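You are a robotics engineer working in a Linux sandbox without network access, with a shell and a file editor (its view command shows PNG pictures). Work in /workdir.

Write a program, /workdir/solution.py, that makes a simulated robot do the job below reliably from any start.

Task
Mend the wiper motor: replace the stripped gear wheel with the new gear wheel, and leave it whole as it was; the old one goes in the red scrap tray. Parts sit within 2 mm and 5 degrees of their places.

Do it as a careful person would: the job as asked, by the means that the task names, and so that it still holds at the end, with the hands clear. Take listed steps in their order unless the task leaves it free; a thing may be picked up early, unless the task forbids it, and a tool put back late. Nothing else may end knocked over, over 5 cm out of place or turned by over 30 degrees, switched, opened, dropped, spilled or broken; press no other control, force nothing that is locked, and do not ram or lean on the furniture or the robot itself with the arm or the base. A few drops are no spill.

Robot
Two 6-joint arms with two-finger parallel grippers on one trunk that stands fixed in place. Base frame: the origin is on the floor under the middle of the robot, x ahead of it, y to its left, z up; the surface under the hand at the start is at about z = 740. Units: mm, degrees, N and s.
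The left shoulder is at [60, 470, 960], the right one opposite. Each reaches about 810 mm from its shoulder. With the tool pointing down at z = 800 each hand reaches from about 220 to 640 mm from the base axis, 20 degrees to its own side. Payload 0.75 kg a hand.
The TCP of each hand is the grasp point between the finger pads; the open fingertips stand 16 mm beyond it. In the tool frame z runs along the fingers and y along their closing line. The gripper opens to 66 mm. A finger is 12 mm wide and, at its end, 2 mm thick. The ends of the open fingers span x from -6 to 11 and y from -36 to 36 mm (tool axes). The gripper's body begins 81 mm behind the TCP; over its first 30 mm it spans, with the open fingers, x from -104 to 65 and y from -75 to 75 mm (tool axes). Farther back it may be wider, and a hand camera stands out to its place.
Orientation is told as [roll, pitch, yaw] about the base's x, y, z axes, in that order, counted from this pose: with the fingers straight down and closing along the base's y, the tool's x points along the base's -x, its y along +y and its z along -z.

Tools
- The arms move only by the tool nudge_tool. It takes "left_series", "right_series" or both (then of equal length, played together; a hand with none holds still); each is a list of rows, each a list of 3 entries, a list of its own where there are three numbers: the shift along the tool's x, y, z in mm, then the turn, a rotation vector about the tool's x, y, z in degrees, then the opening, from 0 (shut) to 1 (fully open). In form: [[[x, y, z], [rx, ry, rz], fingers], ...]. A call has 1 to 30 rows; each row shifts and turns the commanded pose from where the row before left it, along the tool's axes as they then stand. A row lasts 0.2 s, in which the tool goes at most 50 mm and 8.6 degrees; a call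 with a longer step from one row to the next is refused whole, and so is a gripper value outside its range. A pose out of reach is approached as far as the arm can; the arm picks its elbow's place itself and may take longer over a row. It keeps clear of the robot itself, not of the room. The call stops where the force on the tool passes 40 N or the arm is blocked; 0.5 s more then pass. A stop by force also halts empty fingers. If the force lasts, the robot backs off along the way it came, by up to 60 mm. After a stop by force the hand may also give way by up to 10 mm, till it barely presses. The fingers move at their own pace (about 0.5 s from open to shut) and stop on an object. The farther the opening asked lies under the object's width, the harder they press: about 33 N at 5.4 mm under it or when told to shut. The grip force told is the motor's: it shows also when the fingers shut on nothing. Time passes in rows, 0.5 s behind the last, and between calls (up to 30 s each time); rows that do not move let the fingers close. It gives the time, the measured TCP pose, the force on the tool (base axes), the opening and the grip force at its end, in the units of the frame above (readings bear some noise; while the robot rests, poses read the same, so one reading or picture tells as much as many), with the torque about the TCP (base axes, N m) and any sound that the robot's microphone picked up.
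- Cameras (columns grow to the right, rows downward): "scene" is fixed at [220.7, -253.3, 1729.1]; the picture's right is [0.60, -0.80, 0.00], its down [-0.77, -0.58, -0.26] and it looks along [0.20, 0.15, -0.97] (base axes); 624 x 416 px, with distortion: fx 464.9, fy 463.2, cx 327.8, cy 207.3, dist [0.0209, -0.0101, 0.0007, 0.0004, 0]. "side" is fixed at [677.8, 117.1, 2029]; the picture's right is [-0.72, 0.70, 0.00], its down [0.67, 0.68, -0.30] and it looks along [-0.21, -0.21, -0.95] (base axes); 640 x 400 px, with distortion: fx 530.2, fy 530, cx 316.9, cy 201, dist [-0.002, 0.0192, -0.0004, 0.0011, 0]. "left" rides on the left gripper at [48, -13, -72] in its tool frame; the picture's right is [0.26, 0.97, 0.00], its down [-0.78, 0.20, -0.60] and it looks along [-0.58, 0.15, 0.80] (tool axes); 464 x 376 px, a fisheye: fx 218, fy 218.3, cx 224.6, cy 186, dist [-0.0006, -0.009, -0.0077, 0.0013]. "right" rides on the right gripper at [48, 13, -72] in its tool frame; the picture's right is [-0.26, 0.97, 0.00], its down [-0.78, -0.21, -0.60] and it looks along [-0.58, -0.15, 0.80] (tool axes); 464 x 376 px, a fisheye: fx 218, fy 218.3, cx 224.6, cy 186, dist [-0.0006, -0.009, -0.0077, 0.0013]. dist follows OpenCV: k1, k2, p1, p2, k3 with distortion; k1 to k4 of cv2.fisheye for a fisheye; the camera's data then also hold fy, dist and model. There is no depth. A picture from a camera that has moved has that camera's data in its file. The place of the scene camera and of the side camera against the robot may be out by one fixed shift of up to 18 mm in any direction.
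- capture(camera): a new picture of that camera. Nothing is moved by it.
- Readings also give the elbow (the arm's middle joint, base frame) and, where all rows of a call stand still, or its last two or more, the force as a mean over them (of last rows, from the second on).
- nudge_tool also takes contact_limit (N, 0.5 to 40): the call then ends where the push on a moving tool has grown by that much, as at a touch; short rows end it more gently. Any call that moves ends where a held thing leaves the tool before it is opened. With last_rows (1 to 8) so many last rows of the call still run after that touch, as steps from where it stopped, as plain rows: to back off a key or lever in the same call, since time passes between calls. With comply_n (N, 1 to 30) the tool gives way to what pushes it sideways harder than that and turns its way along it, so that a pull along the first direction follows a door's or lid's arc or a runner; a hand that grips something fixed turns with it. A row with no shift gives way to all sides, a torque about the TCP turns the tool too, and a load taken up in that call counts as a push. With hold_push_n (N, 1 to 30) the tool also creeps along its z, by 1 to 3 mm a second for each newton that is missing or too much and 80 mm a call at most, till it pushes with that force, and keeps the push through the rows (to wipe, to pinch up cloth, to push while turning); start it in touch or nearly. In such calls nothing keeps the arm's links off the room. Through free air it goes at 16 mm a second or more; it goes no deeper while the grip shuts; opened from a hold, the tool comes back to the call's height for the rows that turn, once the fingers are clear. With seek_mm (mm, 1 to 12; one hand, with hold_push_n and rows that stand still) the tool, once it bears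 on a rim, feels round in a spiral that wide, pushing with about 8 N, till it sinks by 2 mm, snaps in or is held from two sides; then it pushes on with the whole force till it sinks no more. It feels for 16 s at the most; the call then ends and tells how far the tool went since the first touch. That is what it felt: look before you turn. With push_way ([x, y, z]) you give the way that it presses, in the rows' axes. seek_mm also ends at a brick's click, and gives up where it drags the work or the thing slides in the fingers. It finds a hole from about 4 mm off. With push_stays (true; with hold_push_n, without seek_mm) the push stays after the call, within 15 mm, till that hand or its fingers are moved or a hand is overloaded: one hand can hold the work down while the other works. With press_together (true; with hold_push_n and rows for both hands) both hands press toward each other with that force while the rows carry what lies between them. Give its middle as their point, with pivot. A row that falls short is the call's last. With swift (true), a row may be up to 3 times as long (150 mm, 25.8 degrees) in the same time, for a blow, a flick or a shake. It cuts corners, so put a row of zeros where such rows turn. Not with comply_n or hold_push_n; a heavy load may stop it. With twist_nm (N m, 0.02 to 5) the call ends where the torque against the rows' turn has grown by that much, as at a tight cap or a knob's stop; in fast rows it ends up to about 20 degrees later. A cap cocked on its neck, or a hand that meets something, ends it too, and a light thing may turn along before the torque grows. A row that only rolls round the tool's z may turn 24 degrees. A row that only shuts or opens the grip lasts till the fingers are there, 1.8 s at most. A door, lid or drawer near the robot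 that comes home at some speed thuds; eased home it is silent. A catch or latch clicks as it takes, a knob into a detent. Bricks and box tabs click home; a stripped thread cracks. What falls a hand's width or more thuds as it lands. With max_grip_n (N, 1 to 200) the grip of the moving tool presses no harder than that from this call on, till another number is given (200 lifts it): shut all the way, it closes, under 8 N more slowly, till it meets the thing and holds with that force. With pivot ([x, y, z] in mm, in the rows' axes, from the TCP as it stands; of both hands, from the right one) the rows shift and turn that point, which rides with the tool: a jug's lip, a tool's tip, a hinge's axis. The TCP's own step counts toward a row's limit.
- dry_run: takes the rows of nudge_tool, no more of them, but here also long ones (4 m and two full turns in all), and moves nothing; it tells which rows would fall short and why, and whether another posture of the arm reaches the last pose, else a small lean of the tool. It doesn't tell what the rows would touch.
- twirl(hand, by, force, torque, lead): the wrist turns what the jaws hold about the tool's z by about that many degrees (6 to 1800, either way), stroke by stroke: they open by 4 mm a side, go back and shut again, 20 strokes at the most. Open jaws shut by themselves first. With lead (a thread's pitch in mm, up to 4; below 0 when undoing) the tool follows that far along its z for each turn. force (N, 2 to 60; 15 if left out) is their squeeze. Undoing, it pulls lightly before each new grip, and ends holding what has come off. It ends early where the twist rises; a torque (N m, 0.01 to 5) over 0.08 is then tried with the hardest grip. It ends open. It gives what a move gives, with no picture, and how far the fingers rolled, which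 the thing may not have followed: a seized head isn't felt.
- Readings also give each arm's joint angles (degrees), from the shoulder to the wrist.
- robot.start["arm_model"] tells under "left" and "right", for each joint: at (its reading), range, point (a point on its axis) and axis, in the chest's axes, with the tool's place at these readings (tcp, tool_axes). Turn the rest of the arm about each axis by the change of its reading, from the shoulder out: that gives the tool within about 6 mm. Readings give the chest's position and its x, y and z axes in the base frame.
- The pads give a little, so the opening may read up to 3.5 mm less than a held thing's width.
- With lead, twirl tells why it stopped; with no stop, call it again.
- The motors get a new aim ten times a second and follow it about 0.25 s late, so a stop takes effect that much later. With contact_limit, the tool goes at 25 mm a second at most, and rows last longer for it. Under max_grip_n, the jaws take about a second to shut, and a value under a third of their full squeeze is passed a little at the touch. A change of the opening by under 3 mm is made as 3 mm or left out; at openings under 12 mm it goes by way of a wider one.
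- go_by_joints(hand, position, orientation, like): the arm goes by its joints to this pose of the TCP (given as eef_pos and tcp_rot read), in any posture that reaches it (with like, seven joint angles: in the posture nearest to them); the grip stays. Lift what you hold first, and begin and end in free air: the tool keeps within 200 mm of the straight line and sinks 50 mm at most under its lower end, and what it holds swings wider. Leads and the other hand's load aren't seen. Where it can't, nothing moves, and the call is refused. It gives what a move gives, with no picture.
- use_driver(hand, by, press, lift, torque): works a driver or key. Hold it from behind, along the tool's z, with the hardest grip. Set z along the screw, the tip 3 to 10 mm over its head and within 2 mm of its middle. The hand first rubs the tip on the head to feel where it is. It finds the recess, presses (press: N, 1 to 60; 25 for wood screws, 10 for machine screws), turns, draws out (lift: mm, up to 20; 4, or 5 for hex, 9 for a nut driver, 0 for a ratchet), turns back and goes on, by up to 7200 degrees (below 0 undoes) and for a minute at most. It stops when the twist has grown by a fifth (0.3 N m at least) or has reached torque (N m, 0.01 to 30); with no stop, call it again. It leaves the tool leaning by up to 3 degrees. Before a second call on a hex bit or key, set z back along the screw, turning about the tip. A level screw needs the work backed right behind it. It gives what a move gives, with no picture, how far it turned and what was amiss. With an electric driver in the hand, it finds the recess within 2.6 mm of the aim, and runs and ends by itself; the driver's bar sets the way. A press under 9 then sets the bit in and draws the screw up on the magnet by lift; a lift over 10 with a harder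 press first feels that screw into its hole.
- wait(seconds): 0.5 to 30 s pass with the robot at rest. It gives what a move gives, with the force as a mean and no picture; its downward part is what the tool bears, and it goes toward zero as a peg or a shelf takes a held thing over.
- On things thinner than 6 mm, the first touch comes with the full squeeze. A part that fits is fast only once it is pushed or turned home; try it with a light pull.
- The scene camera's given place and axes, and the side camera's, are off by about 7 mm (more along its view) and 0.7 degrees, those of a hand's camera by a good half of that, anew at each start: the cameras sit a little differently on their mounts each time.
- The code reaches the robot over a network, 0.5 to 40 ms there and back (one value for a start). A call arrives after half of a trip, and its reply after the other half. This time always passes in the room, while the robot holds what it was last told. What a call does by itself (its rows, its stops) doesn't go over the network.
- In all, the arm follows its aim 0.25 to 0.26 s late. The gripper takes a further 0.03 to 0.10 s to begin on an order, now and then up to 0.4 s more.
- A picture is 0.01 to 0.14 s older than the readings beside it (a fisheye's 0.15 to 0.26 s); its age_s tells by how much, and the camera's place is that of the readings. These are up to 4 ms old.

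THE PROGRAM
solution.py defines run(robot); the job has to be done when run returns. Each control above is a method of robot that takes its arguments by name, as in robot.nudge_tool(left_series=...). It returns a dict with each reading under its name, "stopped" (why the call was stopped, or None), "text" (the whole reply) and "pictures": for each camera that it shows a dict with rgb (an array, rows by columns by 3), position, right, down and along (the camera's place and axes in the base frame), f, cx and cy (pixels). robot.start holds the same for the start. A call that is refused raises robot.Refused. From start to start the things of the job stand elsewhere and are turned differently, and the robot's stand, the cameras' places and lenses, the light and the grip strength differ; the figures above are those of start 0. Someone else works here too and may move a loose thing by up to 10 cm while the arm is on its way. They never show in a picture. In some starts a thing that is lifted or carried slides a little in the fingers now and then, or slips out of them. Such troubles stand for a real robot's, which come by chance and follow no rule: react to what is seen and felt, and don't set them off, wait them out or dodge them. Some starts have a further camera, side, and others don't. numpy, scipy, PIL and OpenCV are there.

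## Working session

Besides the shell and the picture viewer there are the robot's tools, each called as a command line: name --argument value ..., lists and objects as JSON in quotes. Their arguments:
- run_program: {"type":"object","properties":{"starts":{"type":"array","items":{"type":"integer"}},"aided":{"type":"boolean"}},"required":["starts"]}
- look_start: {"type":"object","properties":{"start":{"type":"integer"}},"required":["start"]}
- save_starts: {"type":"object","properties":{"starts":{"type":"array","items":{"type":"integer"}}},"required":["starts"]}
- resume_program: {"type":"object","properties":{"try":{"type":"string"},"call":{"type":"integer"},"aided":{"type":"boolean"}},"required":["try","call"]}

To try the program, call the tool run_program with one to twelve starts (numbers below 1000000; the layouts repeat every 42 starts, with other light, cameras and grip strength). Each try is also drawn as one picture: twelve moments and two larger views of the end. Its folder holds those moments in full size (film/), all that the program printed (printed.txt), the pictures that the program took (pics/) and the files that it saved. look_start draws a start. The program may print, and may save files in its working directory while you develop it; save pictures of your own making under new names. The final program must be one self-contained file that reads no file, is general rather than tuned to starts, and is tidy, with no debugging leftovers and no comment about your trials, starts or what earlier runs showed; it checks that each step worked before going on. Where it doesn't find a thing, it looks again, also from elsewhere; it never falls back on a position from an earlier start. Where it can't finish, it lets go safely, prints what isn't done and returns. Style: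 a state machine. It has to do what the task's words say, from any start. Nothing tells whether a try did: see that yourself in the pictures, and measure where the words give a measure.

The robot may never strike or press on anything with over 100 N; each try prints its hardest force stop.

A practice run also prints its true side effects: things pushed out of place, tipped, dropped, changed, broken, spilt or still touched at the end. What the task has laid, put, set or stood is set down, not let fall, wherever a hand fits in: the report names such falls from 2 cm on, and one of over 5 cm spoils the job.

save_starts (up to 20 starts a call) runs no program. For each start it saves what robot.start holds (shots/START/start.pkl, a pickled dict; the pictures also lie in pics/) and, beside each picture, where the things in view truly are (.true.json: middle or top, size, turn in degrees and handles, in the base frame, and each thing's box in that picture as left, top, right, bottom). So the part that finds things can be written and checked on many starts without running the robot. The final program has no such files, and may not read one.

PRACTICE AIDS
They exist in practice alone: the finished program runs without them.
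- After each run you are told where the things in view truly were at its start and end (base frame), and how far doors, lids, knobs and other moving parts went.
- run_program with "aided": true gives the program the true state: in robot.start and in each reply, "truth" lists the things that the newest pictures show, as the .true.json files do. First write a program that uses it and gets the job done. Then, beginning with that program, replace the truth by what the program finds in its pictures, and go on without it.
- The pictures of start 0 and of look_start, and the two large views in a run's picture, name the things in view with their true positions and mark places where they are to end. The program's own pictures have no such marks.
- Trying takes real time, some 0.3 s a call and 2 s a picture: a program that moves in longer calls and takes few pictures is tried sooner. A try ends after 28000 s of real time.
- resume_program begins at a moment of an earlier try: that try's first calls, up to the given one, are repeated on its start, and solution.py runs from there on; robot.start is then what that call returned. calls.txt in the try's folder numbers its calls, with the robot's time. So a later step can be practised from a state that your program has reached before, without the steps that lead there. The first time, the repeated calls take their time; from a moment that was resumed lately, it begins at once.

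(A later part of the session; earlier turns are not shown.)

```bash
cd /workdir && cat src/50_hand.py
```

```text
# -------------------------------------------------------------------------------------------------- hand

SAFE_HEIGHT = 826.0          # nothing on the board stands as high
OPENING = 18.0               # how much wider than a part the fingers open
FINGER = [cloud([(4.9, 0, 0), (-4.9, 0, 0), (4.9, 2.1, 0), (-4.9, 2.1, 0), (12, 3, -32), (12, 13, -32),
                 (-28, 6.5, -62), (-28, 25, -62)]),
          cloud([(12, 8, -32), (15, 15, -42), (15, 35, -42), (15, 35, -55), (15, 15, -55), (-28, 6.5, -62),
                 (-28, 55, -62)])]
GRIPPER = np.vstack([box((-114, 67), (-81, 81), (-92,)), box((30, 66), (0, 28), (-81,))])      # with room to spare
SWEEP = ring((0, 0, -92), 115, 24).points                                  # of the gripper's body, as it rolls
BACK = frame(origin=UP * -24)                                               # the way from a grip, and to it
LOOKOUTS = [(-110, -130, 950), (-130, 40, 950), (-110, -290, 950), (40, -230, 950), (10, -40, 950), (120, -150, 920)]
FAR_REACHES = (35, 25, 16, 10, 6, 3, 2)

# The pose of the tips in a picture, that of the motor if it shows, and the share of the landmarks that was found.
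Sighting = namedtuple("Sighting", "tip motor share")


def finger_pieces(gap):
    return [(piece + [0, gap / 2, 0]) * [1, side, 1] for piece in FINGER for side in (-1, 1)]


def finger_outline(gap):
    strokes = [((4.85, 0.1, 0), (-4.85, 0.1, 0), 5, 0.15), ((-4.85, 0.1, 0), (-27.6, 6.5, -61.5), 14, 0.03),
               ((11.9, 13, -31.5), (4.85, 2.1, 0), 12, 0.05)]
    return [stroke(*((np.array(ends) + [0, gap / 2, 0]) * [1, side, 1])[::side], count, black_inside, margin)
            for *ends, count, margin in strokes for side in (-1, 1)]


class Hand:
    """The right hand with its camera: knows where its tips, the motor and the loose things are on the board."""

    def __init__(self, robot, things):
        self.robot, self.things = robot, things
        self.arm = Arm(robot, "right")
        self.base = np.eye(4)                   # the robot's base frame
        self.doubt = np.diag(np.square([0, 0, 0, 0.3, 0.4, 0.4, 2.5, 2.5, 2.5]))    # of its x, y, yaw and joints
        self.error = np.zeros(6)                # from where the arm puts the tips to where they were seen
        self.mount = self.camera = None         # the camera in the tips' frame: as it is told, and as it truly is
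        self.motor = CASE
        self.load = self.hold = None            # the part in the fingers, and its pose in the tips' frame
        self.handle = None                      # where that part is gripped
        self.tried = []                         # poses of the tips at which it has failed to grip that part
        self.picture = None
        self.found_board = False
        self.oriented = False                   # whether the motor showed in the newest picture

    @property
    def tip(self):
        return offset(self.base @ self.arm.pose, self.error)

    def reading(self, tip):
        return inverse(self.base) @ frame(turn(-self.error[3:]) @ tip[:3, :3], tip[:3, 3] - self.error[:3])

    # -- seeing

    def calibrate(self):
        """Finds the camera's true place on the hand from the open fingers, where they show against the light."""
        picture = Picture(self.robot.capture(camera="right")["pictures"]["right"])
        self.mount = inverse(self.arm.told) @ picture.pose
        fingers = Body(picture, lambda step: inverse(offset(self.mount, step)),
                       lambda eye: finger_outline(self.arm.gap), None)
        result = fit([fingers], [3, 3, 3, 0.2, 0.2, 0.2], (20, 14, 8, 4, 2, 2))
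        if result.found[0] > 0.7 * result.sought[0]:
            self.camera = offset(self.mount, result.values)
        return self.camera is not None

    def capture(self):
        picture = self.picture = Picture(self.robot.capture(camera="right")["pictures"]["right"])
        self.arm.note(picture.pose @ inverse(self.mount))
        picture.pose = self.tip @ self.camera
        picture.hidden |= picture.shape(self.tip, finger_pieces(self.arm.gap), 2)
        if self.load:
            self.load.pose = self.tip @ self.hold

    def landmarks(self, tip, shift, tilt, reaches):
        """Fits the board and the motor to the newest picture, near this pose of the tips."""
        picture = self.picture
        picture.pose = tip @ self.camera
        hidden = picture.hidden_by(self.things)

        def board(values):
            return inverse(offset(tip, values[:6]) @ self.camera)

        bodies = [Body(picture, board, board_outline, hidden),
                  Body(picture, lambda values: board(values) @ offset(self.motor, values[6:]), motor_outline, hidden)]
        values, found, sought = fit(bodies, [shift] * 3 + [tilt] * 3 + [0.3, 0.3, 0.1, 0.25, 0.25, 0.25], reaches)
        share = found.sum() / max(50, sought.sum())
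        motor = offset(self.motor, values[6:]) if share > 0.5 and found[1] > 30 else None
        return Sighting(offset(tip, values[:6]), motor, share)

    def learn(self, tip):
        """Corrects the robot's stand and the bias of its joints by a sighting of the tips: a Kalman filter's step."""
        arm, axes = self.arm, self.base[:3, :3]
        spin = np.r_[np.radians(np.cross(UP, tip[:3, 3] - self.base[:3, 3])), UP]
        slope = np.column_stack([np.eye(6, 2), spin, np.kron(np.eye(2), axes) @ arm.forward(arm.joints)[1]])
        self.doubt[:3, :3] += np.diag([0.05, 0.05, 0.001])
        gain = self.doubt @ slope.T @ np.linalg.inv(slope @ self.doubt @ slope.T + np.diag([2.0] * 3 + [0.2] * 3))
        x, y, yaw, *bias = gain @ difference(self.base @ arm.pose, tip)
        self.doubt -= gain @ slope @ self.doubt
        self.base, arm.bias = offset(self.base, (x, y, 0, 0, 0, yaw)), arm.bias + bias
        arm.note(arm.told)

    def settle_on(self, sighting):
        self.oriented = sighting.motor is not None
        if self.oriented:
            self.motor = sighting.motor
            self.learn(sighting.tip)
        if sighting.share > 0.35:
            self.error = difference(self.base @ self.arm.pose, sighting.tip)
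        self.picture.pose = self.tip @ self.camera

    def look(self):
        """Takes a picture and corrects the poses of the tips, the motor and the load."""
        self.capture()
        sighting = self.landmarks(self.tip, 2.5, 1.0, (10, 6, 3, 2))
        if sighting.share < 0.6:
            farther = self.landmarks(self.tip, 15, 3, FAR_REACHES)
            sighting = farther if farther.share > max(0.5, sighting.share + 0.15) else sighting
        self.settle_on(sighting)
        if self.load:
            self.load.pose = self.tip @ self.hold
            if not self.load.seated:
                self.watch_load()

    def find_board(self):
        """Looks for the yellow board with the black motor on it, turned any way, in a new picture."""
        self.capture()
        cell = 6
        layers = []
        for height, likeness in ((BOARD_TOP, yellow), (BOARD_TOP + 45, black)):
            places, rgb, shown = self.picture.plan_view(height, None, cell)
            layers.append(((likeness(rgb) - 0.2) * shown).astype(np.float32))
        grid = np.stack(np.meshgrid(*[np.arange(-60, 61) * cell] * 2, [0], indexing="ij"), -1)[:, :, 0]
        guesses = []
        for yaw in range(0, 360, 4):
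            x, y, _ = np.moveaxis(grid @ turn(UP * yaw), -1, 0)
            motor = (np.hypot(x, y) < 34) | ((np.abs(x - 42) < 27) & (np.abs(y + 91) < 40))
            score = sum(cv2.filter2D(layer, -1, shape.astype(np.float32), borderType=cv2.BORDER_CONSTANT)
                        for layer, shape in zip(layers, ((ground(x, y) == BOARD_TOP) & ~motor, 3 * motor)))
            best = np.unravel_index(score.argmax(), score.shape)
            guesses.append((score[best], inverse(frame(turn(UP * yaw), places[best] * [1, 1, 0]))))
        board = max(guesses, key=lambda guess: guess[0])[1]
        sighting = self.landmarks(board @ self.tip, 25, 5, FAR_REACHES)
        if sighting.motor is None:
            return False
        self.base, self.found_board = board @ self.base, True
        self.doubt[:3, :3] += np.diag(np.square([50, 50, 10]))
        self.settle_on(sighting)
        return True

    def screened(self, picture, thing, pose):
        """The mask of what hides a thing at this pose: the fingers, nearer things, and the wall of the case."""
        eye = picture.pose[:3, 3]
        hidden = picture.hidden_by([other for other in self.things if other is not thing and other.pose is not None
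                                    and length(other.middle() - eye) < length(thing.middle(pose) - eye)])
        x, y, z = carry(inverse(self.motor), thing.middle(pose))
        if np.hypot(x, y) < 8 and z < RIM - 2:
            hidden |= 1 - picture.shape(self.motor, [ring((0, 0, RIM), 30.5, 36).points])
        return hidden

    def match(self, thing, pose, spread, reaches, pivot=None, views=None, rough=False):
        """Fits a thing near a pose, in the newest picture or in all views; gives its pose and the share found.

        spread tells how far it may shift along the pivot's axes and turn about them.
        """
        pivot = frame(origin=thing.middle(pose)) if pivot is None else pivot

        def moved(values):
            return pivot @ frame(turn(values[3:]), values[:3]) @ inverse(pivot) @ pose

        bodies = [Body(picture, lambda values, camera=picture.pose: inverse(camera) @ moved(values),
                       thing.rough_outline if rough else thing.outline, self.screened(picture, thing, pose))
                  for picture in views or [self.picture]]
        result = fit(bodies, spread, reaches)
        pose, last = moved(result.values), bodies[-1]
        coloured = last.picture.share(carry(pose, thing.spots), thing.likeness, last.hidden) > 0.3
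        return pose, coloured * (result.found / np.maximum(30, result.sought)).min()

    def pinched(self, hold):
        """The nearest hold that flat fingers allow: with the part's axis in the plane between them."""
        axes = swing(hold[:3, 2], hold[:3, 2] * [1, 0, 1]) @ hold[:3, :3]
        return frame(axes, carry(hold, self.handle.middle) * [1, 0, 1] - axes @ self.handle.middle)

    def watch_load(self):
        """Checks how the part sits in the fingers, since it may slide and turn between them."""
        pose = self.tip @ self.pinched(self.hold)
        for spread, reaches in (((1, 0.3, 1, 0.5, 2, 0.1), (4, 2, 2)), ((4, 0.3, 4, 0.5, 10, 0.1), (20, 12, 7, 4, 2, 2))):
            seen, share = self.match(self.load, pose, spread, reaches, self.tip)
            hold = inverse(self.tip) @ seen
            x, y, z = carry(hold, self.handle.middle)
            if share > 0.55 and abs(x) < 8 and abs(y) < 1.5 and abs(z) < 12:
                self.hold = hold
                break
        self.load.pose = self.tip @ self.hold

    def follow(self, thing, near=False):
        """Corrects the pose of a thing that has kept its place, or very nearly so; tells whether it has."""
        searches = [(1.5, (7, 4, 2, 2))] if near else [(3, (12, 7, 4, 2, 2)), (8, FAR_REACHES[1:])]
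        for (shift, reaches), rough in product(searches, (False, True)):
            pose, share = self.match(thing, thing.pose, (shift, shift, 0.7 * shift) + thing.play, reaches, rough=rough)
            if share > 0.55:
                thing.seen_at(pose, self.picture.pose[:3, 3])
                return True
        return False

    def glimpses(self, thing):
        """Places in the newest picture with the thing's colour and size, the best first."""
        picture, cell = self.picture, 3
        hidden = (picture.hidden_by([other for other in self.things if other not in (thing, thing.under) and not other.seated])
                  | picture.shape(np.eye(4), BOARD_PIECES, 2) | picture.shape(self.motor, MOTOR_PIECES, 2))
        places, rgb, shown = picture.plan_view(BOARD_TOP + thing.level, hidden, cell)
        layers = np.dstack([thing.likeness(rgb) * shown, shown]).astype(np.float32)

        def within(radius):
            kernel = cv2.getStructuringElement(cv2.MORPH_ELLIPSE, (2 * int(radius / cell) + 1,) * 2)
            return cv2.filter2D(layers, -1, kernel.astype(np.float32)), kernel.sum()

        (inner, area), (outer, _) = within(thing.patch), within(1.8 * thing.patch)
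        outer -= inner
        score = inner[..., 0] / np.maximum(inner[..., 1], 0.5 * area) - outer[..., 0] / (outer[..., 1] + 1)
        score[(np.abs(places[..., 0] + 10) > 210) | (np.abs(places[..., 1] + 60) > 400)] = 0
        found = []
        while score.max() > 0.25 and len(found) < 3:
            found.append(places[np.unravel_index(score.argmax(), score.shape)])
            score[np.linalg.norm(places - found[-1], axis=-1) < 2 * thing.patch] = 0
        return found

    def visit(self, place):
        """Looks down from a place; tells whether the hand could get there."""
        try:
            self.travel(self.natural(np.array(place, float), 0))
        except OutOfReach:
            return False
        return True

    def recognise(self, thing, place):
        """Finds the thing near a place in the newest picture, however it lies, and makes sure of it from aside."""
        first, walls, poses = self.picture, self.walls(thing), []

        def ranked(matches, least):
            scores = [share - 0.2 * thing.oddness(pose, walls) for pose, share in matches]
            return [matches[index][0] for index in np.argsort(scores)[::-1] if scores[index] > least]

        for pose in ranked([self.match(thing, pose, (6, 6, 3, 3, 3, 8), (20, 12, 7, 4, 2), rough=True)
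                            for glimpse in self.glimpses(thing) if length((glimpse - place)[:2]) < 60
                            for pose in thing.postures(first.pose[:3, 3], glimpse)], 0.25):
            if all(angle(pose[:3, 2], other[:3, 2]) + length((pose - other)[:3, 3]) > 8 for other in poses):
                poses.append(pose)
        if not poses:
            return False
        place = thing.middle(poses[0]) + UP * thing.distance
        aside = self.tip[:3, 1] * np.copysign(50, (place - self.tip[:3, 3]) @ self.tip[:3, 1])
        if not (self.visit(place + aside) or self.visit(place - aside)):
            return False
        poses = ranked([self.match(thing, pose, [4] * 6, (12, 7, 4, 2, 2), views=[first, self.picture], rough=rough)
                        for pose in poses[:12] for rough in (False, True)], 0.42)
        if poses:
            thing.seen_at(poses[0], self.picture.pose[:3, 3])
        return bool(poses)

    def inspect(self, thing, place):
        """Looks for the thing from close above a place; after a failed grip, it doubts what it knew."""
        return (any(self.visit(place + [ahead, 0, thing.distance]) for ahead in (0, 30))
                and ((thing.pose is not None and not self.tried and self.follow(thing)) or self.recognise(thing, place)))

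    def find(self, thing):
        """Looks for the thing where it was, then where else the picture hints at it, then from the lookouts."""
        if thing.pose is not None and self.inspect(thing, thing.middle()):
            return True
        thing.pose = None
        return any(self.inspect(thing, place) for lookout in [None] + LOOKOUTS
                   if lookout is None or self.visit(lookout) for place in self.glimpses(thing))

    # -- moving

    def bearing(self, place):
        away = place - carry(self.base, self.arm.shoulder)
        return np.degrees(np.arctan2(away[1], away[0]))

    def takes(self, tip):
        """Whether the arm takes a pose, and keeps the hand off the leaflet that leans back from behind the board."""
        x, _, z = carry(tip, np.vstack([GRIPPER, np.zeros(3)])).T
        behind = self.found_board and np.any(x > BOARD_X[1] + 20 + 0.65 * (z - TABLE_TOP))
        return not behind and self.arm.reaches(self.reading(tip))

    def natural(self, place, lean=15):
        """The tips at a place, leaning away from the shoulder by lean degrees, or as near to that as the arm can."""
        for more in sorted(range(-30, 45, 5), key=abs):
            tip = leaning(place, self.bearing(place), lean + more)
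            if self.takes(self.raised(tip)):
                return tip
        raise OutOfReach(place.round())

    def walls(self, but):
        return FIXTURES + [wall for thing in self.things if thing is not but and thing.pose is not None
                           for wall in thing.walls()]

    def stance(self, part, poses, holds, keep_spin=False, room=-np.inf):
        """The handiest pose of the tips that has the part at one of the poses, with any spin and one of the holds."""
        hand = np.vstack(finger_pieces(self.handle.width + OPENING) + [GRIPPER])
        walls, options = self.walls(part), []
        for pose, (hold, dislike), spin in product(poses, holds, range(0, 360, 10)):
            tip = pose @ frame(turn(UP * spin)) @ inverse(hold)
            points = carry(tip, hand)
            if np.all(points[:, 2] > ground(points[:, 0], points[:, 1])) and (free := clearance(points, walls)) > room:
                awkward = length(difference(leaning(tip[:3, 3], self.bearing(tip[:3, 3]), 15), tip)[3:])
                dislike += 40 * sum(length(difference(tried, tip)) < 25 for tried in self.tried)
                options.append((awkward + dislike + 10 * max(0, 8 - free) + 60 * (keep_spin and spin > 0), tip))
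        for _, tip in sorted(options, key=lambda option: option[0]):
            if self.takes(tip @ BACK) and self.takes(tip) and self.takes(self.raised(tip @ BACK)):
                return tip
        raise OutOfReach(poses[0][:3, 3].round())

    def raised(self, tip):
        """The pose straight above, at which the hand and its load pass over everything."""
        lowest = carry(tip, np.vstack([SWEEP, self.load.points(self.hold) if self.load else np.zeros(3)]))[:, 2].min()
        tops = [thing.points()[:, 2].max() + 10 for thing in self.things
                if thing is not self.load and thing.pose is not None]
        return offset(tip, UP * max(0.0, max([SAFE_HEIGHT] + tops) - lowest))

    def go(self, tip, pace=25.0, push=None):
        self.arm.move(self.reading(tip), pace, None if push is None else self.base[:3, :3].T @ UP * -push)
        if self.load and not self.grips(self.handle.width):
            raise Stopped(f"the {self.load.name} has left the fingers")

    def grips(self, width):
        return abs(self.arm.gap - width + 1) < 3

    def rise(self):
        goal = self.raised(self.tip)
        if goal[2, 3] > self.tip[2, 3] + 3:
            self.go(goal, 12)

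    def fly(self, goal):
        """Goes to the goal, or to a safe height over it."""
        way = difference(self.tip, goal)
        if length(way[:2]) + length(way[3:]) > 8:
            self.rise()
        self.go(self.raised(goal))

    def travel(self, goal):
        self.fly(goal)
        self.look()

    def load_in(self, place):
        """The load's foot in the frame of a place."""
        return carry(inverse(place), self.load.pose[:3, 3])

    def bring(self, place, height, pace=4.0, push=None):
        """Brings the load's foot to a height over a place and its axis in line, and looks."""
        axes = self.load.pose[:3, :3]
        pose = frame(swing(axes[:, 2], place[:3, 2]) @ axes, carry(place, UP * height))
        self.go(pose @ inverse(self.hold), pace, push)
        self.look()
```

```bash
cd /workdir && cat src/60_job.py
```

```text
# --------------------------------------------------------------------------------------------------- job

OVERVIEWS = [(320, -170, 950), (270, -20, 960), (400, -330, 960), (250, -330, 1000)]      # in the base frame


class Failed(Exception):
    """A step did not work and cannot be tried again."""


class Job:
    """The state machine: each state is a method that gives the next one."""

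    MOST_TURNS = 40

    def __init__(self, robot):
        self.robot = robot
        self.old, self.new = OldGear("stripped gear wheel"), NewGear("new gear wheel")
        self.disc, self.cover, self.tray = Disc("contact disc"), Cover("cover"), Tray("scrap tray")
        self.old.under = self.tray
        self.parts = [self.old, self.new, self.disc, self.cover]
        self.hand = Hand(robot, self.parts + [self.tray])
        self.stack = [self.old, self.disc, self.cover]      # the parts in or on the gear case, from the bottom up
        self.whole = [self.new, self.disc, self.cover]
        for part in self.stack:
            part.seated = True
        self.part = self.then = None    # the part in work, and the state that follows its lifting
        self.scrapped, self.turns, self.failures = False, 0, 0

    def run(self):
        state = self.make_room
        while state:
            try:
                state = state()
            except Stopped as stop:
                print("stopped:", stop)
                state = self.recover
            except (Failed, OutOfReach, self.robot.Refused) as trouble:
                print(f"cannot go on ({type(trouble).__name__}): {trouble}")
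                state = self.give_up
        self.report()

    def take_turn(self):
        self.turns += 1
        if self.turns > self.MOST_TURNS:
            self.turns -= 3
            raise Failed("too many attempts")

    # -- getting ready

    def make_room(self):
        left = Arm(self.robot, "left")
        left.move(frame(left.pose[:3, :3], (250, 330, 1030)))
        return self.find_motor

    def find_motor(self):
        hand = self.hand
        self.take_turn()
        hand.rise()
        if not hand.load:
            hand.arm.fingers(FULL_GAP)
        for place in OVERVIEWS:
            hand.fly(hand.natural(carry(hand.base, place), 0))
            if (hand.camera is not None or hand.calibrate()) and hand.find_board():
                break
        else:
            raise Failed("the work board is not in sight")
        self.place_stack()
        for place in ((-110, -200, 950), (-70, -90, 920)):
            hand.visit(place)
        return self.then if hand.load else self.find_things

    def find_things(self):
        for thing in (self.new, self.tray):
            if thing.pose is None:
                self.find(thing)
        return self.plan

    def find(self, thing):
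        if not self.hand.find(thing):
            raise Failed(f"the {thing.name} is not to be found")

    def seat_of(self, part):
        return self.hand.motor @ frame(origin=UP * part.seat)

    def place_stack(self):
        for part in self.stack:
            if part.seated:
                part.pose = self.seat_of(part)

    def plan(self):
        """Picks the next part to move and where it goes."""
        self.take_turn()
        if self.stack != self.whole[:len(self.stack)]:
            self.part = self.stack[-1]
            self.then = self.scrap if self.part is self.old else self.park
        elif self.stack and not self.stack[-1].seated:
            self.part, self.then = self.stack[-1], self.line_up
        elif not self.scrapped:
            self.part, self.then = self.old, self.scrap
        elif self.stack != self.whole:
            self.part, self.then = self.whole[len(self.stack)], self.line_up
        else:
            return self.withdraw
        return self.approach

    # -- taking a part

    def approach(self):
        hand, part = self.hand, self.part
        if not part.seated:
            self.find(part)
        hand.handle = part.handle()
        hand.arm.fingers(hand.handle.width + OPENING)
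        hand.tried.append(hand.stance(part, [part.pose], hand.handle.holds))
        hand.hold = inverse(hand.tried[-1]) @ part.pose
        hand.travel(self.short_of_grip(22))
        return self.grasp

    def short_of_grip(self, distance):
        return self.part.pose @ inverse(self.hand.hold) @ frame(origin=UP * -distance)

    def grasp(self):
        """Closes in on the part, looking at each step, and shuts the fingers.

        At the last, the fingers may hide a loose part; the width at which they stop then tells whether they have it.
        """
        hand, part = self.hand, self.part

        def in_place(near):
            self.place_stack()
            return hand.oriented if part.seated else hand.follow(part, near) or near

        for distance, play in ((20, 0), (6, 0), (0, 0), (0, 0.9), (0, 0.9), (0, 1.2), (0, 1.6), (None, 2.2)):
            seen = in_place(not distance)
            miss = length(carry(inverse(self.short_of_grip(0)), hand.tip[:3, 3]) * [1, 1, 0.7])
            if seen and miss < play:
                break
            if not seen or distance is None:
                self.back_off()
                return self.find_motor if part.seated else self.plan
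            if distance == 0 or miss > distance + 4:
                hand.go(self.short_of_grip(distance), 10 if distance > 6 else 4)
                hand.look()
        hand.arm.fingers(0)
        if not hand.grips(hand.handle.width):
            print(f"the fingers shut to {hand.arm.gap:.0f} mm: that is not the grip sought on the {part.name}")
            if isinstance(part, Gear) and (part.inverted or hand.grips(part.shaft)):
                part.pose, hand.tried = part.pose @ part.over, []
            return self.let_go
        hand.look()
        in_place(True)
        hand.load, hand.hold, hand.tried = part, inverse(hand.tip) @ part.pose, []
        return self.draw_out if part.seated else self.pick_up

    def back_off(self):
        self.hand.go(self.hand.tip @ BACK, 4)

    def draw_out(self):
        """Draws the part straight up out of the case, and pulls harder for as long as it sticks."""
        hand, part, pull = self.hand, self.part, 0
        while (height := hand.load_in(hand.motor)[2]) < part.entry + 1.5:
            hand.bring(hand.motor, min(height + 10, part.entry + 6), 2.5, -pull)
            pull = pull + 5 if hand.load_in(hand.motor)[2] < height + 2 else 0
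            if pull > 30:
                raise Failed(f"the {part.name} does not come out")
        return self.lifted()

    def pick_up(self):
        self.hand.go(offset(self.hand.tip, UP * 15), 3)
        return self.lifted()

    def lifted(self):
        """A part that is held too far aslant to be put in is first laid down for a better grip."""
        self.stack = [part for part in self.stack if part is not self.part]
        self.part.seated = False
        self.hand.look()
        return self.park if self.then == self.line_up and angle(self.hand.hold[:3, 2], -UP) > 40 else self.then

    # -- putting it somewhere

    def carry_over(self, places, **wishes):
        """Carries the load over the handiest of these places, and gives that one."""
        hand = self.hand
        tip = hand.stance(self.part, places, [(hand.hold, 0)], **wishes)
        place = tip @ hand.hold
        hand.travel(tip)
        return place

    def set_down(self, place):
        """Lowers the load till it bears on what lies at the place."""
        hand = self.hand
        hand.bring(offset(place, UP * 6), 0, 10)
        for depth in (2, 5, 8):
            hand.bring(offset(place, UP * -depth), 0, 2, 0)
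            if self.part.pose[2, 3] - place[2, 3] > 1.2 - depth:
                break
        return self.let_go

    def places_on(self, spot):
        """The poses in which the part may be laid on a spot.

        A wheel that is held across its shaft is turned so far that it settles with its hub up.  One that is held
        along its shaft is laid with the shaft towards the shoulder, where it can then be taken across.
        """
        if self.hand.handle.width != Gear.shaft:
            return [self.part.laid(np.eye(3), spot)]
        tilt, most = (68, 120) if angle(self.hand.hold[:3, 2], UP) > 45 else (148, 40)
        return [self.part.laid(turn(UP * (self.hand.bearing(spot) + yaw)) @ turn([0, tilt, 0]), spot)
                for yaw in range(-most, most + 1, 20)]

    def bare(self, spot):
        """Whether nothing but the board shows round this spot."""
        picture = self.hand.picture
        points = np.vstack([ring(spot, radius, 24).points for radius in range(8, int(self.part.radius) + 8, 8)])
        hidden = picture.hidden_by([self.part]) | picture.shape(self.hand.motor, MOTOR_PIECES + CASE_PIECES, 3)
        return not picture.share(points, yellow, hidden) < 0.9

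    def park(self):
        """Lays the part on a free spot of the board, near the gear case."""
        hand, part = self.hand, self.part
        walls, edge = hand.walls(part), part.radius + 12
        spots = [np.array([x, y, BOARD_TOP]) for x in np.arange(BOARD_X[0] + edge, BOARD_X[1] - edge, 8)
                 for y in np.arange(BOARD_Y[0] + edge, BOARD_Y[1] - edge, 8)]
        room = [min(clearance(np.array([spot - UP * 200]), walls) - part.radius, 30) for spot in spots]
        for _, *spot in sorted((length(spot[:2]) - 8 * free, *spot) for spot, free in zip(spots, room) if free > 12):
            spot = np.array(spot)
            over = leaning(spot + UP * 80, hand.bearing(spot), -30 * (hand.handle.width == Gear.shaft))
            if carry(inverse(hand.base), spot)[0] > 240 and hand.takes(over) and self.bare(spot):
                try:
                    place = self.carry_over(self.places_on(spot), room=4)
                except OutOfReach:
                    continue
                if self.bare(spot):
                    return self.set_down(place)
        raise Failed(f"there is no room for the {part.name}")

    def scrap(self):
        hand, tray = self.hand, self.tray

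        def floor():
            return carry(tray.pose, UP * tray.floor)

        for _ in range(3):
            axes = self.carry_over(self.places_on(floor()))[:3, :3]
            if hand.follow(tray):
                hand.bring(self.part.laid(axes, floor() + UP * 32), 0, 12)
                if hand.follow(tray):
                    return self.set_down(self.part.laid(axes, floor()))
            self.find(tray)
        raise Failed("the tray does not keep still")

    def line_up(self):
        self.place_stack()
        place = self.hand.motor @ frame(origin=UP * (self.part.entry + 8))
        self.carry_over([place], keep_spin=self.part is not self.new)
        return self.insert if self.hand.oriented else self.find_motor

    def insert(self):
        """Lines the part up just over its seat and lowers it; where it lands though well aimed, aims a little aside."""
        hand, part = self.hand, self.part
        aims = [np.zeros(3)] * 3 + [turn(UP * yaw) @ [1.3, 0, 0] for yaw in range(0, 720, 72)]
        for _ in range(len(aims)):
            aim = frame(origin=aims[0])
            hand.bring(hand.motor @ aim, part.entry + 6)
            for attempt in range(6):
                hand.bring(hand.motor @ aim, part.entry + 2.5)
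                if length(hand.load_in(hand.motor @ aim)[:2]) < 0.5 + 0.1 * attempt:
                    break
            hand.bring(hand.motor @ aim, part.entry - 4, 2, 0)
            x, y, z = hand.load_in(hand.motor @ aim)
            if z < part.entry - 1.5:
                return self.push_home
            if np.hypot(x, y) < 0.9:
                aims.pop(0)
        raise Failed(f"the {part.name} does not go in")

    def push_home(self):
        """Lowers the part into its seat, and pushes harder for as long as it sticks or has not snapped in."""
        hand, part, push = self.hand, self.part, 0
        part.seated, hand.arm.sounds = True, ""
        while push <= 40:
            height = hand.load_in(hand.motor)[2]
            if "snap" in hand.arm.sounds if part.snaps else height < part.seat + 0.7:
                break
            hand.bring(hand.motor, max(height - 10, part.seat - 1.5), 2.5, push)
            push += 5 * (hand.load_in(hand.motor)[2] > height - 2)
        return self.let_go

    def let_go(self):
        hand, part = self.hand, self.part
        if hand.load:
            hand.go(hand.tip, push=0)
        hand.arm.fingers(hand.handle.width + OPENING if part.pose[2, 2] > 0.9 else FULL_GAP)
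        hand.load = None
        self.back_off()
        return self.withdraw if self.failures else self.check

    def check(self):
        """Looks where the part has come to lie."""
        hand, part = self.hand, self.part
        self.stack = [other for other in self.stack if other is not part]
        if part.seated:
            hand.look()
            part.seated = self.sits_home(part)
        if part is self.old and not part.seated and self.in_tray():
            part.pose, self.scrapped = None, True
            return self.plan
        if not part.seated:
            self.find(part)
        x, y, z = carry(inverse(hand.motor), part.middle())
        if part.seated or (np.hypot(x, y) < 25 + part.radius and z > 0):
            self.stack.append(part)
        self.place_stack()
        return self.plan

    def sits_home(self, part):
        seat = self.seat_of(part)
        pose, share = self.hand.match(part, seat, (2, 2, 2, 2, 2, 0.1), (8, 4, 2, 2))
        x, y, z = part.middle(pose) - part.middle(seat)
        play = 0.7 if part.snaps and "snap" not in self.hand.arm.sounds else 1.6
        return share > 0.5 and np.hypot(x, y) < 1.6 and z < play and angle(pose[:3, 2], seat[:3, 2]) < 3

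    def in_tray(self):
        """Whether the old wheel shows in the scrap tray."""
        self.find(self.tray)
        inside = np.array([(x, y, 22) for x in range(-44, 45, 4) for y in range(-48, 49, 4)])
        return self.hand.picture.share(carry(self.tray.pose, inside), self.old.likeness) > 0.08

    # -- troubles and the end

    def recover(self):
        """After a move was cut short: finds out whether the part is still in the fingers, and goes on from there."""
        hand, part = self.hand, self.part
        self.take_turn()
        if not hand.load:
            hand.rise()
            return self.withdraw if self.failures else self.find_motor
        hand.arm.fingers(0)
        if hand.grips(hand.handle.width):
            return self.let_go if part.seated else self.pick_up
        part.pose, hand.load = hand.tip @ hand.hold, None
        return self.let_go

    def give_up(self):
        """Puts down what is in the fingers: on a free spot, or failing that, wherever the hand is."""
        self.failures += 1
        if self.failures > 3:
            return None
        if not self.hand.load:
            return self.withdraw
        self.then = self.park if self.failures == 1 else self.lower
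        return self.let_go if self.part.seated else self.then

    def lower(self):
        hand, height = self.hand, np.inf
        while hand.tip[2, 3] < height - 2:
            height = hand.tip[2, 3]
            hand.go(offset(hand.tip, UP * -6), 2, 0)
        return self.let_go

    def withdraw(self):
        self.hand.fly(self.hand.natural(carry(self.hand.base, OVERVIEWS[0]), 0))

    def report(self):
        undone = [f"the {part.name} is not in its place" for index, part in enumerate(self.whole)
                  if self.stack[:index + 1] != self.whole[:index + 1] or not part.seated]
        undone += ["the stripped gear wheel is not in the scrap tray"] * (not self.scrapped)
        print("not done: " + "; ".join(undone) if undone else "done: the motor is mended and the old wheel is scrapped")


def run(robot):
    Job(robot).run()
```

```bash
cd /workdir && cat dev/tail.py dev/x_topple.py dev/x_drop.py dev/ed.py dev/tt.sh dev/sum.py dev/rl.py; ls dev runs | head -120
```

```text
# ---- dev logging
import pickle, traceback, zlib
np.set_printoptions(suppress=True, linewidth=250, precision=1)
LOG, TR = [], []
def _say(*a): TR.append(' '.join(str(x) for x in a))
_NAMES = {'stripped gear wheel': 'stripped gear wheel', 'new gear wheel': 'new gear wheel', 'contact disc': 'contact disc', 'cover': 'gear case cover', 'scrap tray': 'red scrap tray'}
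class _Spy:
    def __init__(s, r): s.r = r; s.start = r.start; s.Refused = r.Refused; s.last = None; s.n = 0; s.t = 0
    def __getattr__(s, k):
        def f(**kw):
            s.n += 1
            rep = getattr(s.r, k)(**kw)
            if k == 'capture': s.last = rep
            s.t = rep.get('time', s.t)
            x = [l for l in rep.get('text', '').split('\n') if not l.startswith(('left_', 'right_', 'chest', 'time', 'right joints allow', 'left joints allow')) and k != 'capture' and 'every row' not in l]
            if x: _say('   REPLY', s.n, ' | '.join(x)[:170])
            return rep
        return f
def _wrap(cls, name, after):
    old = getattr(cls, name)
    def f(s, *a, **k):
        r = old(s, *a, **k); after(s, r, *a, **k); return r
    setattr(cls, name, f)
_STATE = ['']; _LM = [None]; _MS = []
_fit = fit
def fit(bodies, prior, reaches):
    r = _fit(bodies, prior, reaches)
    if len(prior) == 12: _LM[0] = '%.2f/%d' % (r.found.sum() / max(50, r.sought.sum()), r.found[1])
    return r
def _match(s, r, thing, *a, **k): _MS.append((thing.name[:3], round(float(r[1]), 2)))
def _look(s, r):
    rep = s.robot.last; p = dict(rep['pictures']['right']); p['rgb'] = cv2.imencode('.png', np.asarray(p['rgb'], np.uint8))[1]
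    LOG.append(dict(tag=_STATE[0], pic=p, tip=s.tip, cam=s.camera, read=s.arm.pose, q=s.arm.joints, gap=s.arm.gap, truth=rep.get('truth'), motor=s.motor, load=s.load and s.load.name, hold=s.hold, handle=s.handle and tuple(s.handle), poses={t.name: t.pose for t in s.things}, call=s.robot.n, base=s.base, bias=s.arm.bias, seated=[t.name for t in s.things if t.seated]))
    x = ''
    if s.load:
        x = f"{s.load.name[:3]} foot {s.load_in(s.motor)} ax {np.degrees((inverse(s.motor) @ s.load.pose)[:2, 2])} hold {carry(s.hold, s.handle.middle)} {np.degrees(s.hold[:2, 2])}"
    tr = ' '.join(f"{t['name'][:1]}{[int(v) for v in t['centre']]}/{t['tilt']}" for t in rep.get('truth') or [] if t['name'] in ('wiper motor', _NAMES.get(_JOB[0].part and _JOB[0].part.name)))
    _say(len(LOG) - 1, f'c{s.robot.n}', _STATE[0], 'tip', s.tip[:3, 3], 'err', s.error, 'bias', s.arm.bias, 'lm', _LM[0], 'mot', difference(CASE, s.motor), 'F', np.array(s.arm.reply['right_contact_force']), 'g', s.arm.gap, x, _MS[-3:], tr); _MS.clear()
def _seen(s, r, thing, *a, **k): _say('     ', thing.name, r, sorted(m[1] for m in _MS)[::-1][:4], None if thing.pose is None else (thing.middle(), np.degrees(thing.pose[:2, 2]))); _MS.clear()
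def _move(s, r, goal, pace=25, push=None): _say('        miss', difference(goal, s.pose), 'p', pace, 'push', None if push is None else -push[2], 'drift', s.drift.round(2).tolist(), 'heave %.1f' % s.heave)
_wrap(Hand, 'match', _match); _wrap(Hand, 'look', _look); _wrap(Hand, 'find_board', _look)
def _home(s, r, part):
    seat = s.seat_of(part); pose, share = s.hand.match(part, seat, (2, 2, 2, 2, 2, 0.1), (8, 4, 2, 2)); _say('   HOME', part.name, r, round(share, 2), part.middle(pose) - part.middle(seat), round(angle(pose[:3, 2], seat[:3, 2]), 1), s.hand.arm.sounds[-30:].replace('\n', ' '))
_wrap(Job, 'sits_home', _home)
_wrap(Hand, 'follow', _seen); _wrap(Hand, 'recognise', _seen); _wrap(Arm, 'move', _move)
_JOB = [None]; _SEQ = []; MOVES = []
_mv = Arm.move
def _logged(s, goal, pace=25.0, push=None):
    d = dict(side=s.side, q0=s.joints - s.bias, goal=s.solve(goal, s.joints)[0] - s.bias, drift=s.drift.copy(), heave=s.heave, pace=pace, push=push, tag=_STATE[0], c0=s.solve(s.command, s.joints)[0], reach=length((goal[:3, 3] - s.shoulder)[:2]), way=difference(s.pose, goal))
    _mv(s, goal, pace, push)
    d.update(q1=s.joints - s.bias, miss=difference(goal, s.pose), c1=s.solve(s.command, s.joints)[0], F=s.reply[s.side + '_contact_force']); MOVES.append(d)
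Arm.move = _logged
def _state(name):
    old = getattr(Job, name)
    def f(s):
        _STATE[0] = name; _say('==', name, s.part and s.part.name, 't', s.robot.t)
        if name not in ('plan', 'grasp', 'draw_out', 'pick_up', 'push_home', 'let_go', 'check', 'line_up', 'make_room', 'find_motor', 'find_things'): _SEQ.append(f"{name[:4]}:{s.part.name[:3] if s.part else ''}")
        return old(s)
    setattr(Job, name, f)
for _n in 'make_room find_motor find_things plan approach grasp draw_out pick_up park scrap line_up insert push_home let_go check recover withdraw give_up lower'.split():
    if hasattr(Job, _n): _state(_n)
def run(robot):
    try:
        _JOB[0] = Job(_Spy(robot)); _JOB[0].run()
    except Exception:
        print(traceback.format_exc()[-900:])
    finally:
        print(' '.join(_SEQ), 'looks', len(LOG))
        pickle.dump(LOG, open('log.pkl', 'wb')); pickle.dump(MOVES, open('moves.pkl', 'wb')); open('trace.txt', 'w').write('\n'.join(TR) + '\n')
# tosses the new gear a few times before the job
import time
_rng = np.random.default_rng(int(time.time() * 1000) % 2**31); _TOSS = [2]
Job.MOST_TURNS = 45
_plan = Job.plan
def _toss(s):
    H = s.hand; _STATE[0] = 'toss'; _TOSS[0] -= 1
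    for _ in range(200):
        spot = np.array([_rng.uniform(-100, 20), _rng.uniform(-260, 90), BOARD_TOP])
        if clearance(np.array([spot - UP * 200]), H.walls(s.part)) < 55: continue
        pose = s.part.laid(turn(UP * _rng.uniform(0, 360)) @ turn([0, _rng.uniform(max(60, 118 - _ * 0.5), 125), 0]), spot + UP * 12)
        try: tip = H.stance(s.part, [pose], [(H.hold, 0)], room=3)
        except OutOfReach: continue
        H.travel(tip); H.go(tip, 10); break
    else: print('no toss')
    _say('   DROP', s.part.name, H.tip[:3, 3]); H.look(); H.arm.fingers(66); H.load = None; s.back_off(); _SEQ.append('TOSS')
    return s.check
def _planned(s):
    if _TOSS[0] or s.new.inverted:
        s.take_turn(); s.part = s.new; s.then = s.park if s.new.inverted else (lambda: _toss(s)); return s.approach
    return _plan(s)
Job.plan = _planned
_handle = NewGear.handle
def _steep(s):
    h = _handle(s)
    if _TOSS[0] and not s.inverted: h = h._replace(holds=[(inverse(leaning(h.middle, 0, lean)), 0) for lean in (55, 60)] + [(a, b + 150) for a, b in h.holds])
    return h
NewGear.handle = _steep
# fault injection: lets go of the load somewhere along a carry
import os, time
_rng = np.random.default_rng(int(time.time() * 1000) % 2**31); _LEFT = dict(DROPS) if 'DROPS' in globals() else {'cover': 2, 'contact disc': 2, 'stripped gear wheel': 1, 'new gear wheel': 2}
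_send = Arm.send
def _dropping(s, poses):
    J = _JOB[0]; H = J and J.hand
    if H and H.load and s is H.arm and _LEFT.get(H.load.name) and len(poses) > 6 and not H.load.seated:
        far = length(difference(s.told, poses[-1])[:2]) > 40
        if _rng.random() < (0.6 if far else 0.08) and (_STATE[0] != 'park' or _LEFT[H.load.name] > 1 or _rng.random() < 0.3):
            _LEFT[H.load.name] -= 1; k = int(_rng.integers(1, len(poses) - 3))
            _send(s, poses[:k]); s.opening = (s.gap + 14) / 66; _send(s, poses[k:k + 2])
            _say('   DROP', H.load.name, H.tip[:3, 3]); raise Stopped(f'drop {H.load.name[:3]} {_STATE[0]} {H.tip[:3, 3].round()}')
    _send(s, poses)
Arm.send = _dropping
def sub(path, old, new):
    s=open(path).read(); assert s.count(old)==1,(path,old,s.count(old)); open(path,'w').write(s.replace(old,new))
def between(path,a,b,new):
    s=open(path).read(); i=s.index(a); j=s.index(b,i) if b else len(s); open(path,'w').write(s[:i]+new+s[j:])
G,A,P,T,H,J=['/workdir/src/'+n for n in '10_geometry.py 20_arm.py 30_picture.py 40_things.py 50_hand.py 60_job.py'.split()]
#!/bin/sh
# tt.sh RUN 'pattern' nth lines : compact trace from the nth match on
f=/workdir/runs/$1/trace.txt
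n=$(grep -n "$2" $f | sed -n "${3:-1}p" | cut -d: -f1)
tail -n +$n $f | grep -v "miss \|would fall short" | sed 's/err.* lm / lm /; s/ mot .*\] g / g /; s/ w\[.*//; s/array(//g; s/  */ /g; s/gear wheel//' | cut -c1-170 | head -${4:-20}
# compact story of runs: at each plan/pick_up/recover the truth and the estimate of the part in work
import sys,re,glob
for pat in sys.argv[1:]:
  for d in sorted(glob.glob(f'/workdir/runs/{pat}*')):
    out=[]; last=('?','?'); seen=''; n=0
    for l in open(d+'/trace.txt'):
        if m:=re.match(r'(\d+) c\d+',l):
            t=re.search(r' [ncgs](\[\d+, -?\d+, \d+\])/(\d+)',l); last=(m[1],t[2] if t else '-')
        if l.startswith('== '):
            w=l.split()
            if w[1] in ('approach','park','recover','insert','give_up','scrap'): out.append(f'{w[1][:3]}:{w[2][:3]}@{last[0]}'+('' if last[1] in '01' else f'/{last[1]}'))
        if 'DROP' in l: out.append('DROP')
    print(d[14:],' '.join(out))
exec(open('/workdir/dev/lib.py').read())
_START=pickle.load(open('/workdir/shots/0/start.pkl','rb'))
class _R: start=_START; Refused=KeyError
_LOGS={}
def log(run):
    if run not in _LOGS: _LOGS[run]=pickle.load(open(sorted(glob.glob(f'/workdir/runs/{run}*'),key=len)[0]+'/log.pkl','rb'))
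    return _LOGS[run]
def restore(run,i):
    e=log(run)[i]; J=Job(_R); H=J.hand; p=dict(e['pic']); p['rgb']=cv2.imdecode(p['rgb'],1)
    H.base=e['base']; H.arm.pose=e['read']; H.arm.gap=e['gap']; H.error=difference(H.base@H.arm.pose,e['tip']); H.camera=e['cam']; H.motor=e['motor']
    P=H.picture=Picture(p); P.raw=p['rgb']; P.pose=H.tip@H.camera; P.hidden|=P.shape(H.tip,finger_pieces(H.arm.gap),2)
    for t in H.things:
        t.pose=e['poses'][t.name]
        if t.name==e['load']: H.load=t
    H.hold=e['hold']; H.handle=Handle(*e['handle']) if e.get('handle') else H.load and H.load.handle()
    return J,H,e
def overlay(H,items,crop=(130,50,330,250),sc=4,gamma=0.75,text=''):
    P=H.picture; x0,y0,x1,y1=crop
    im=(255*(P.raw[y0:y1,x0:x1,::-1]/255.)**gamma).astype(np.uint8); im=cv2.resize(im,None,fx=sc,fy=sc,interpolation=cv2.INTER_CUBIC)
    for pose,edges,col in items:
        for ed in edges:
            for u,v in P.pixels(carry(inverse(P.pose)@pose,ed.points)):
                cv2.circle(im,(int(((u-x0+.5)*sc-.5)*8),int(((v-y0+.5)*sc-.5)*8)),11,col,-1,cv2.LINE_AA,3)
    cv2.putText(im,text,(4,16),0,0.55,(255,0,255),2)
    return im
def eye_in(H,pose): return carry(inverse(pose),H.picture.pose[:3,3])
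def grid(ims,cols,out='/workdir/dev/a.png'):
    ims=list(ims)
    while len(ims)%cols: ims.append(ims[0]*0)
    cv2.imwrite(out,np.vstack([np.hstack(ims[k:k+cols]) for k in range(0,len(ims),cols)]))
dev:
a.png
b.png
ba.py
base.py
c.png
cal.py
cam.py
cases.txt
colstat.py
drops.py
dumplog.py
ed.py
edge.py
exp1.py
exp2.py
exp3.py
exp4.py
fing.pkl
fing.py
fm.py
kin.py
lib.py
lst.py
mkres.py
model0.py
mont.py
ov.py
rl.py
show.py
showc.py
showlm.py
showrec.py
src_023
stat.py
statm.py
sum.py
t1.py
t2.py
t3.py
t4.py
t_board.py
t_dry.py
t_dry2.py
t_fb.py
t_flip.py
t_hold.py
t_k.py
t_k2.py
t_k3.py
t_lm.py
t_lm2.py
t_lm3.py
t_new.py
t_new2.py
t_new3.py
t_new4.py
t_off.py
t_rec.py
t_st.py
tail.py
tr.sh
tt.sh
tv.sh
x_all.py
x_drop.py
x_dry.py
x_res.py
x_short.py
x_topple.py

runs:
004_start0
005_start0
006_start0
007_start0
008_start0
009_start0
009_start1
009_start2
010_start0
011_start0
011_start1
011_start2
012_start0
012_start2
013_start0
013_start1
013_start2
013_start3
014_start0
014_start1
014_start2
014_start3
014_start4
014_start5
015_start1
015_start18
015_start2
015_start6
015_start7
015_start9
016_start18
016_start7
016_start9
017_start9
018_start9
019_start10
019_start11
019_start25
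019_start37
019_start8
019_start9
020_start12
020_start13
020_start14
020_start25
020_start37
020_start8
021_start15
```

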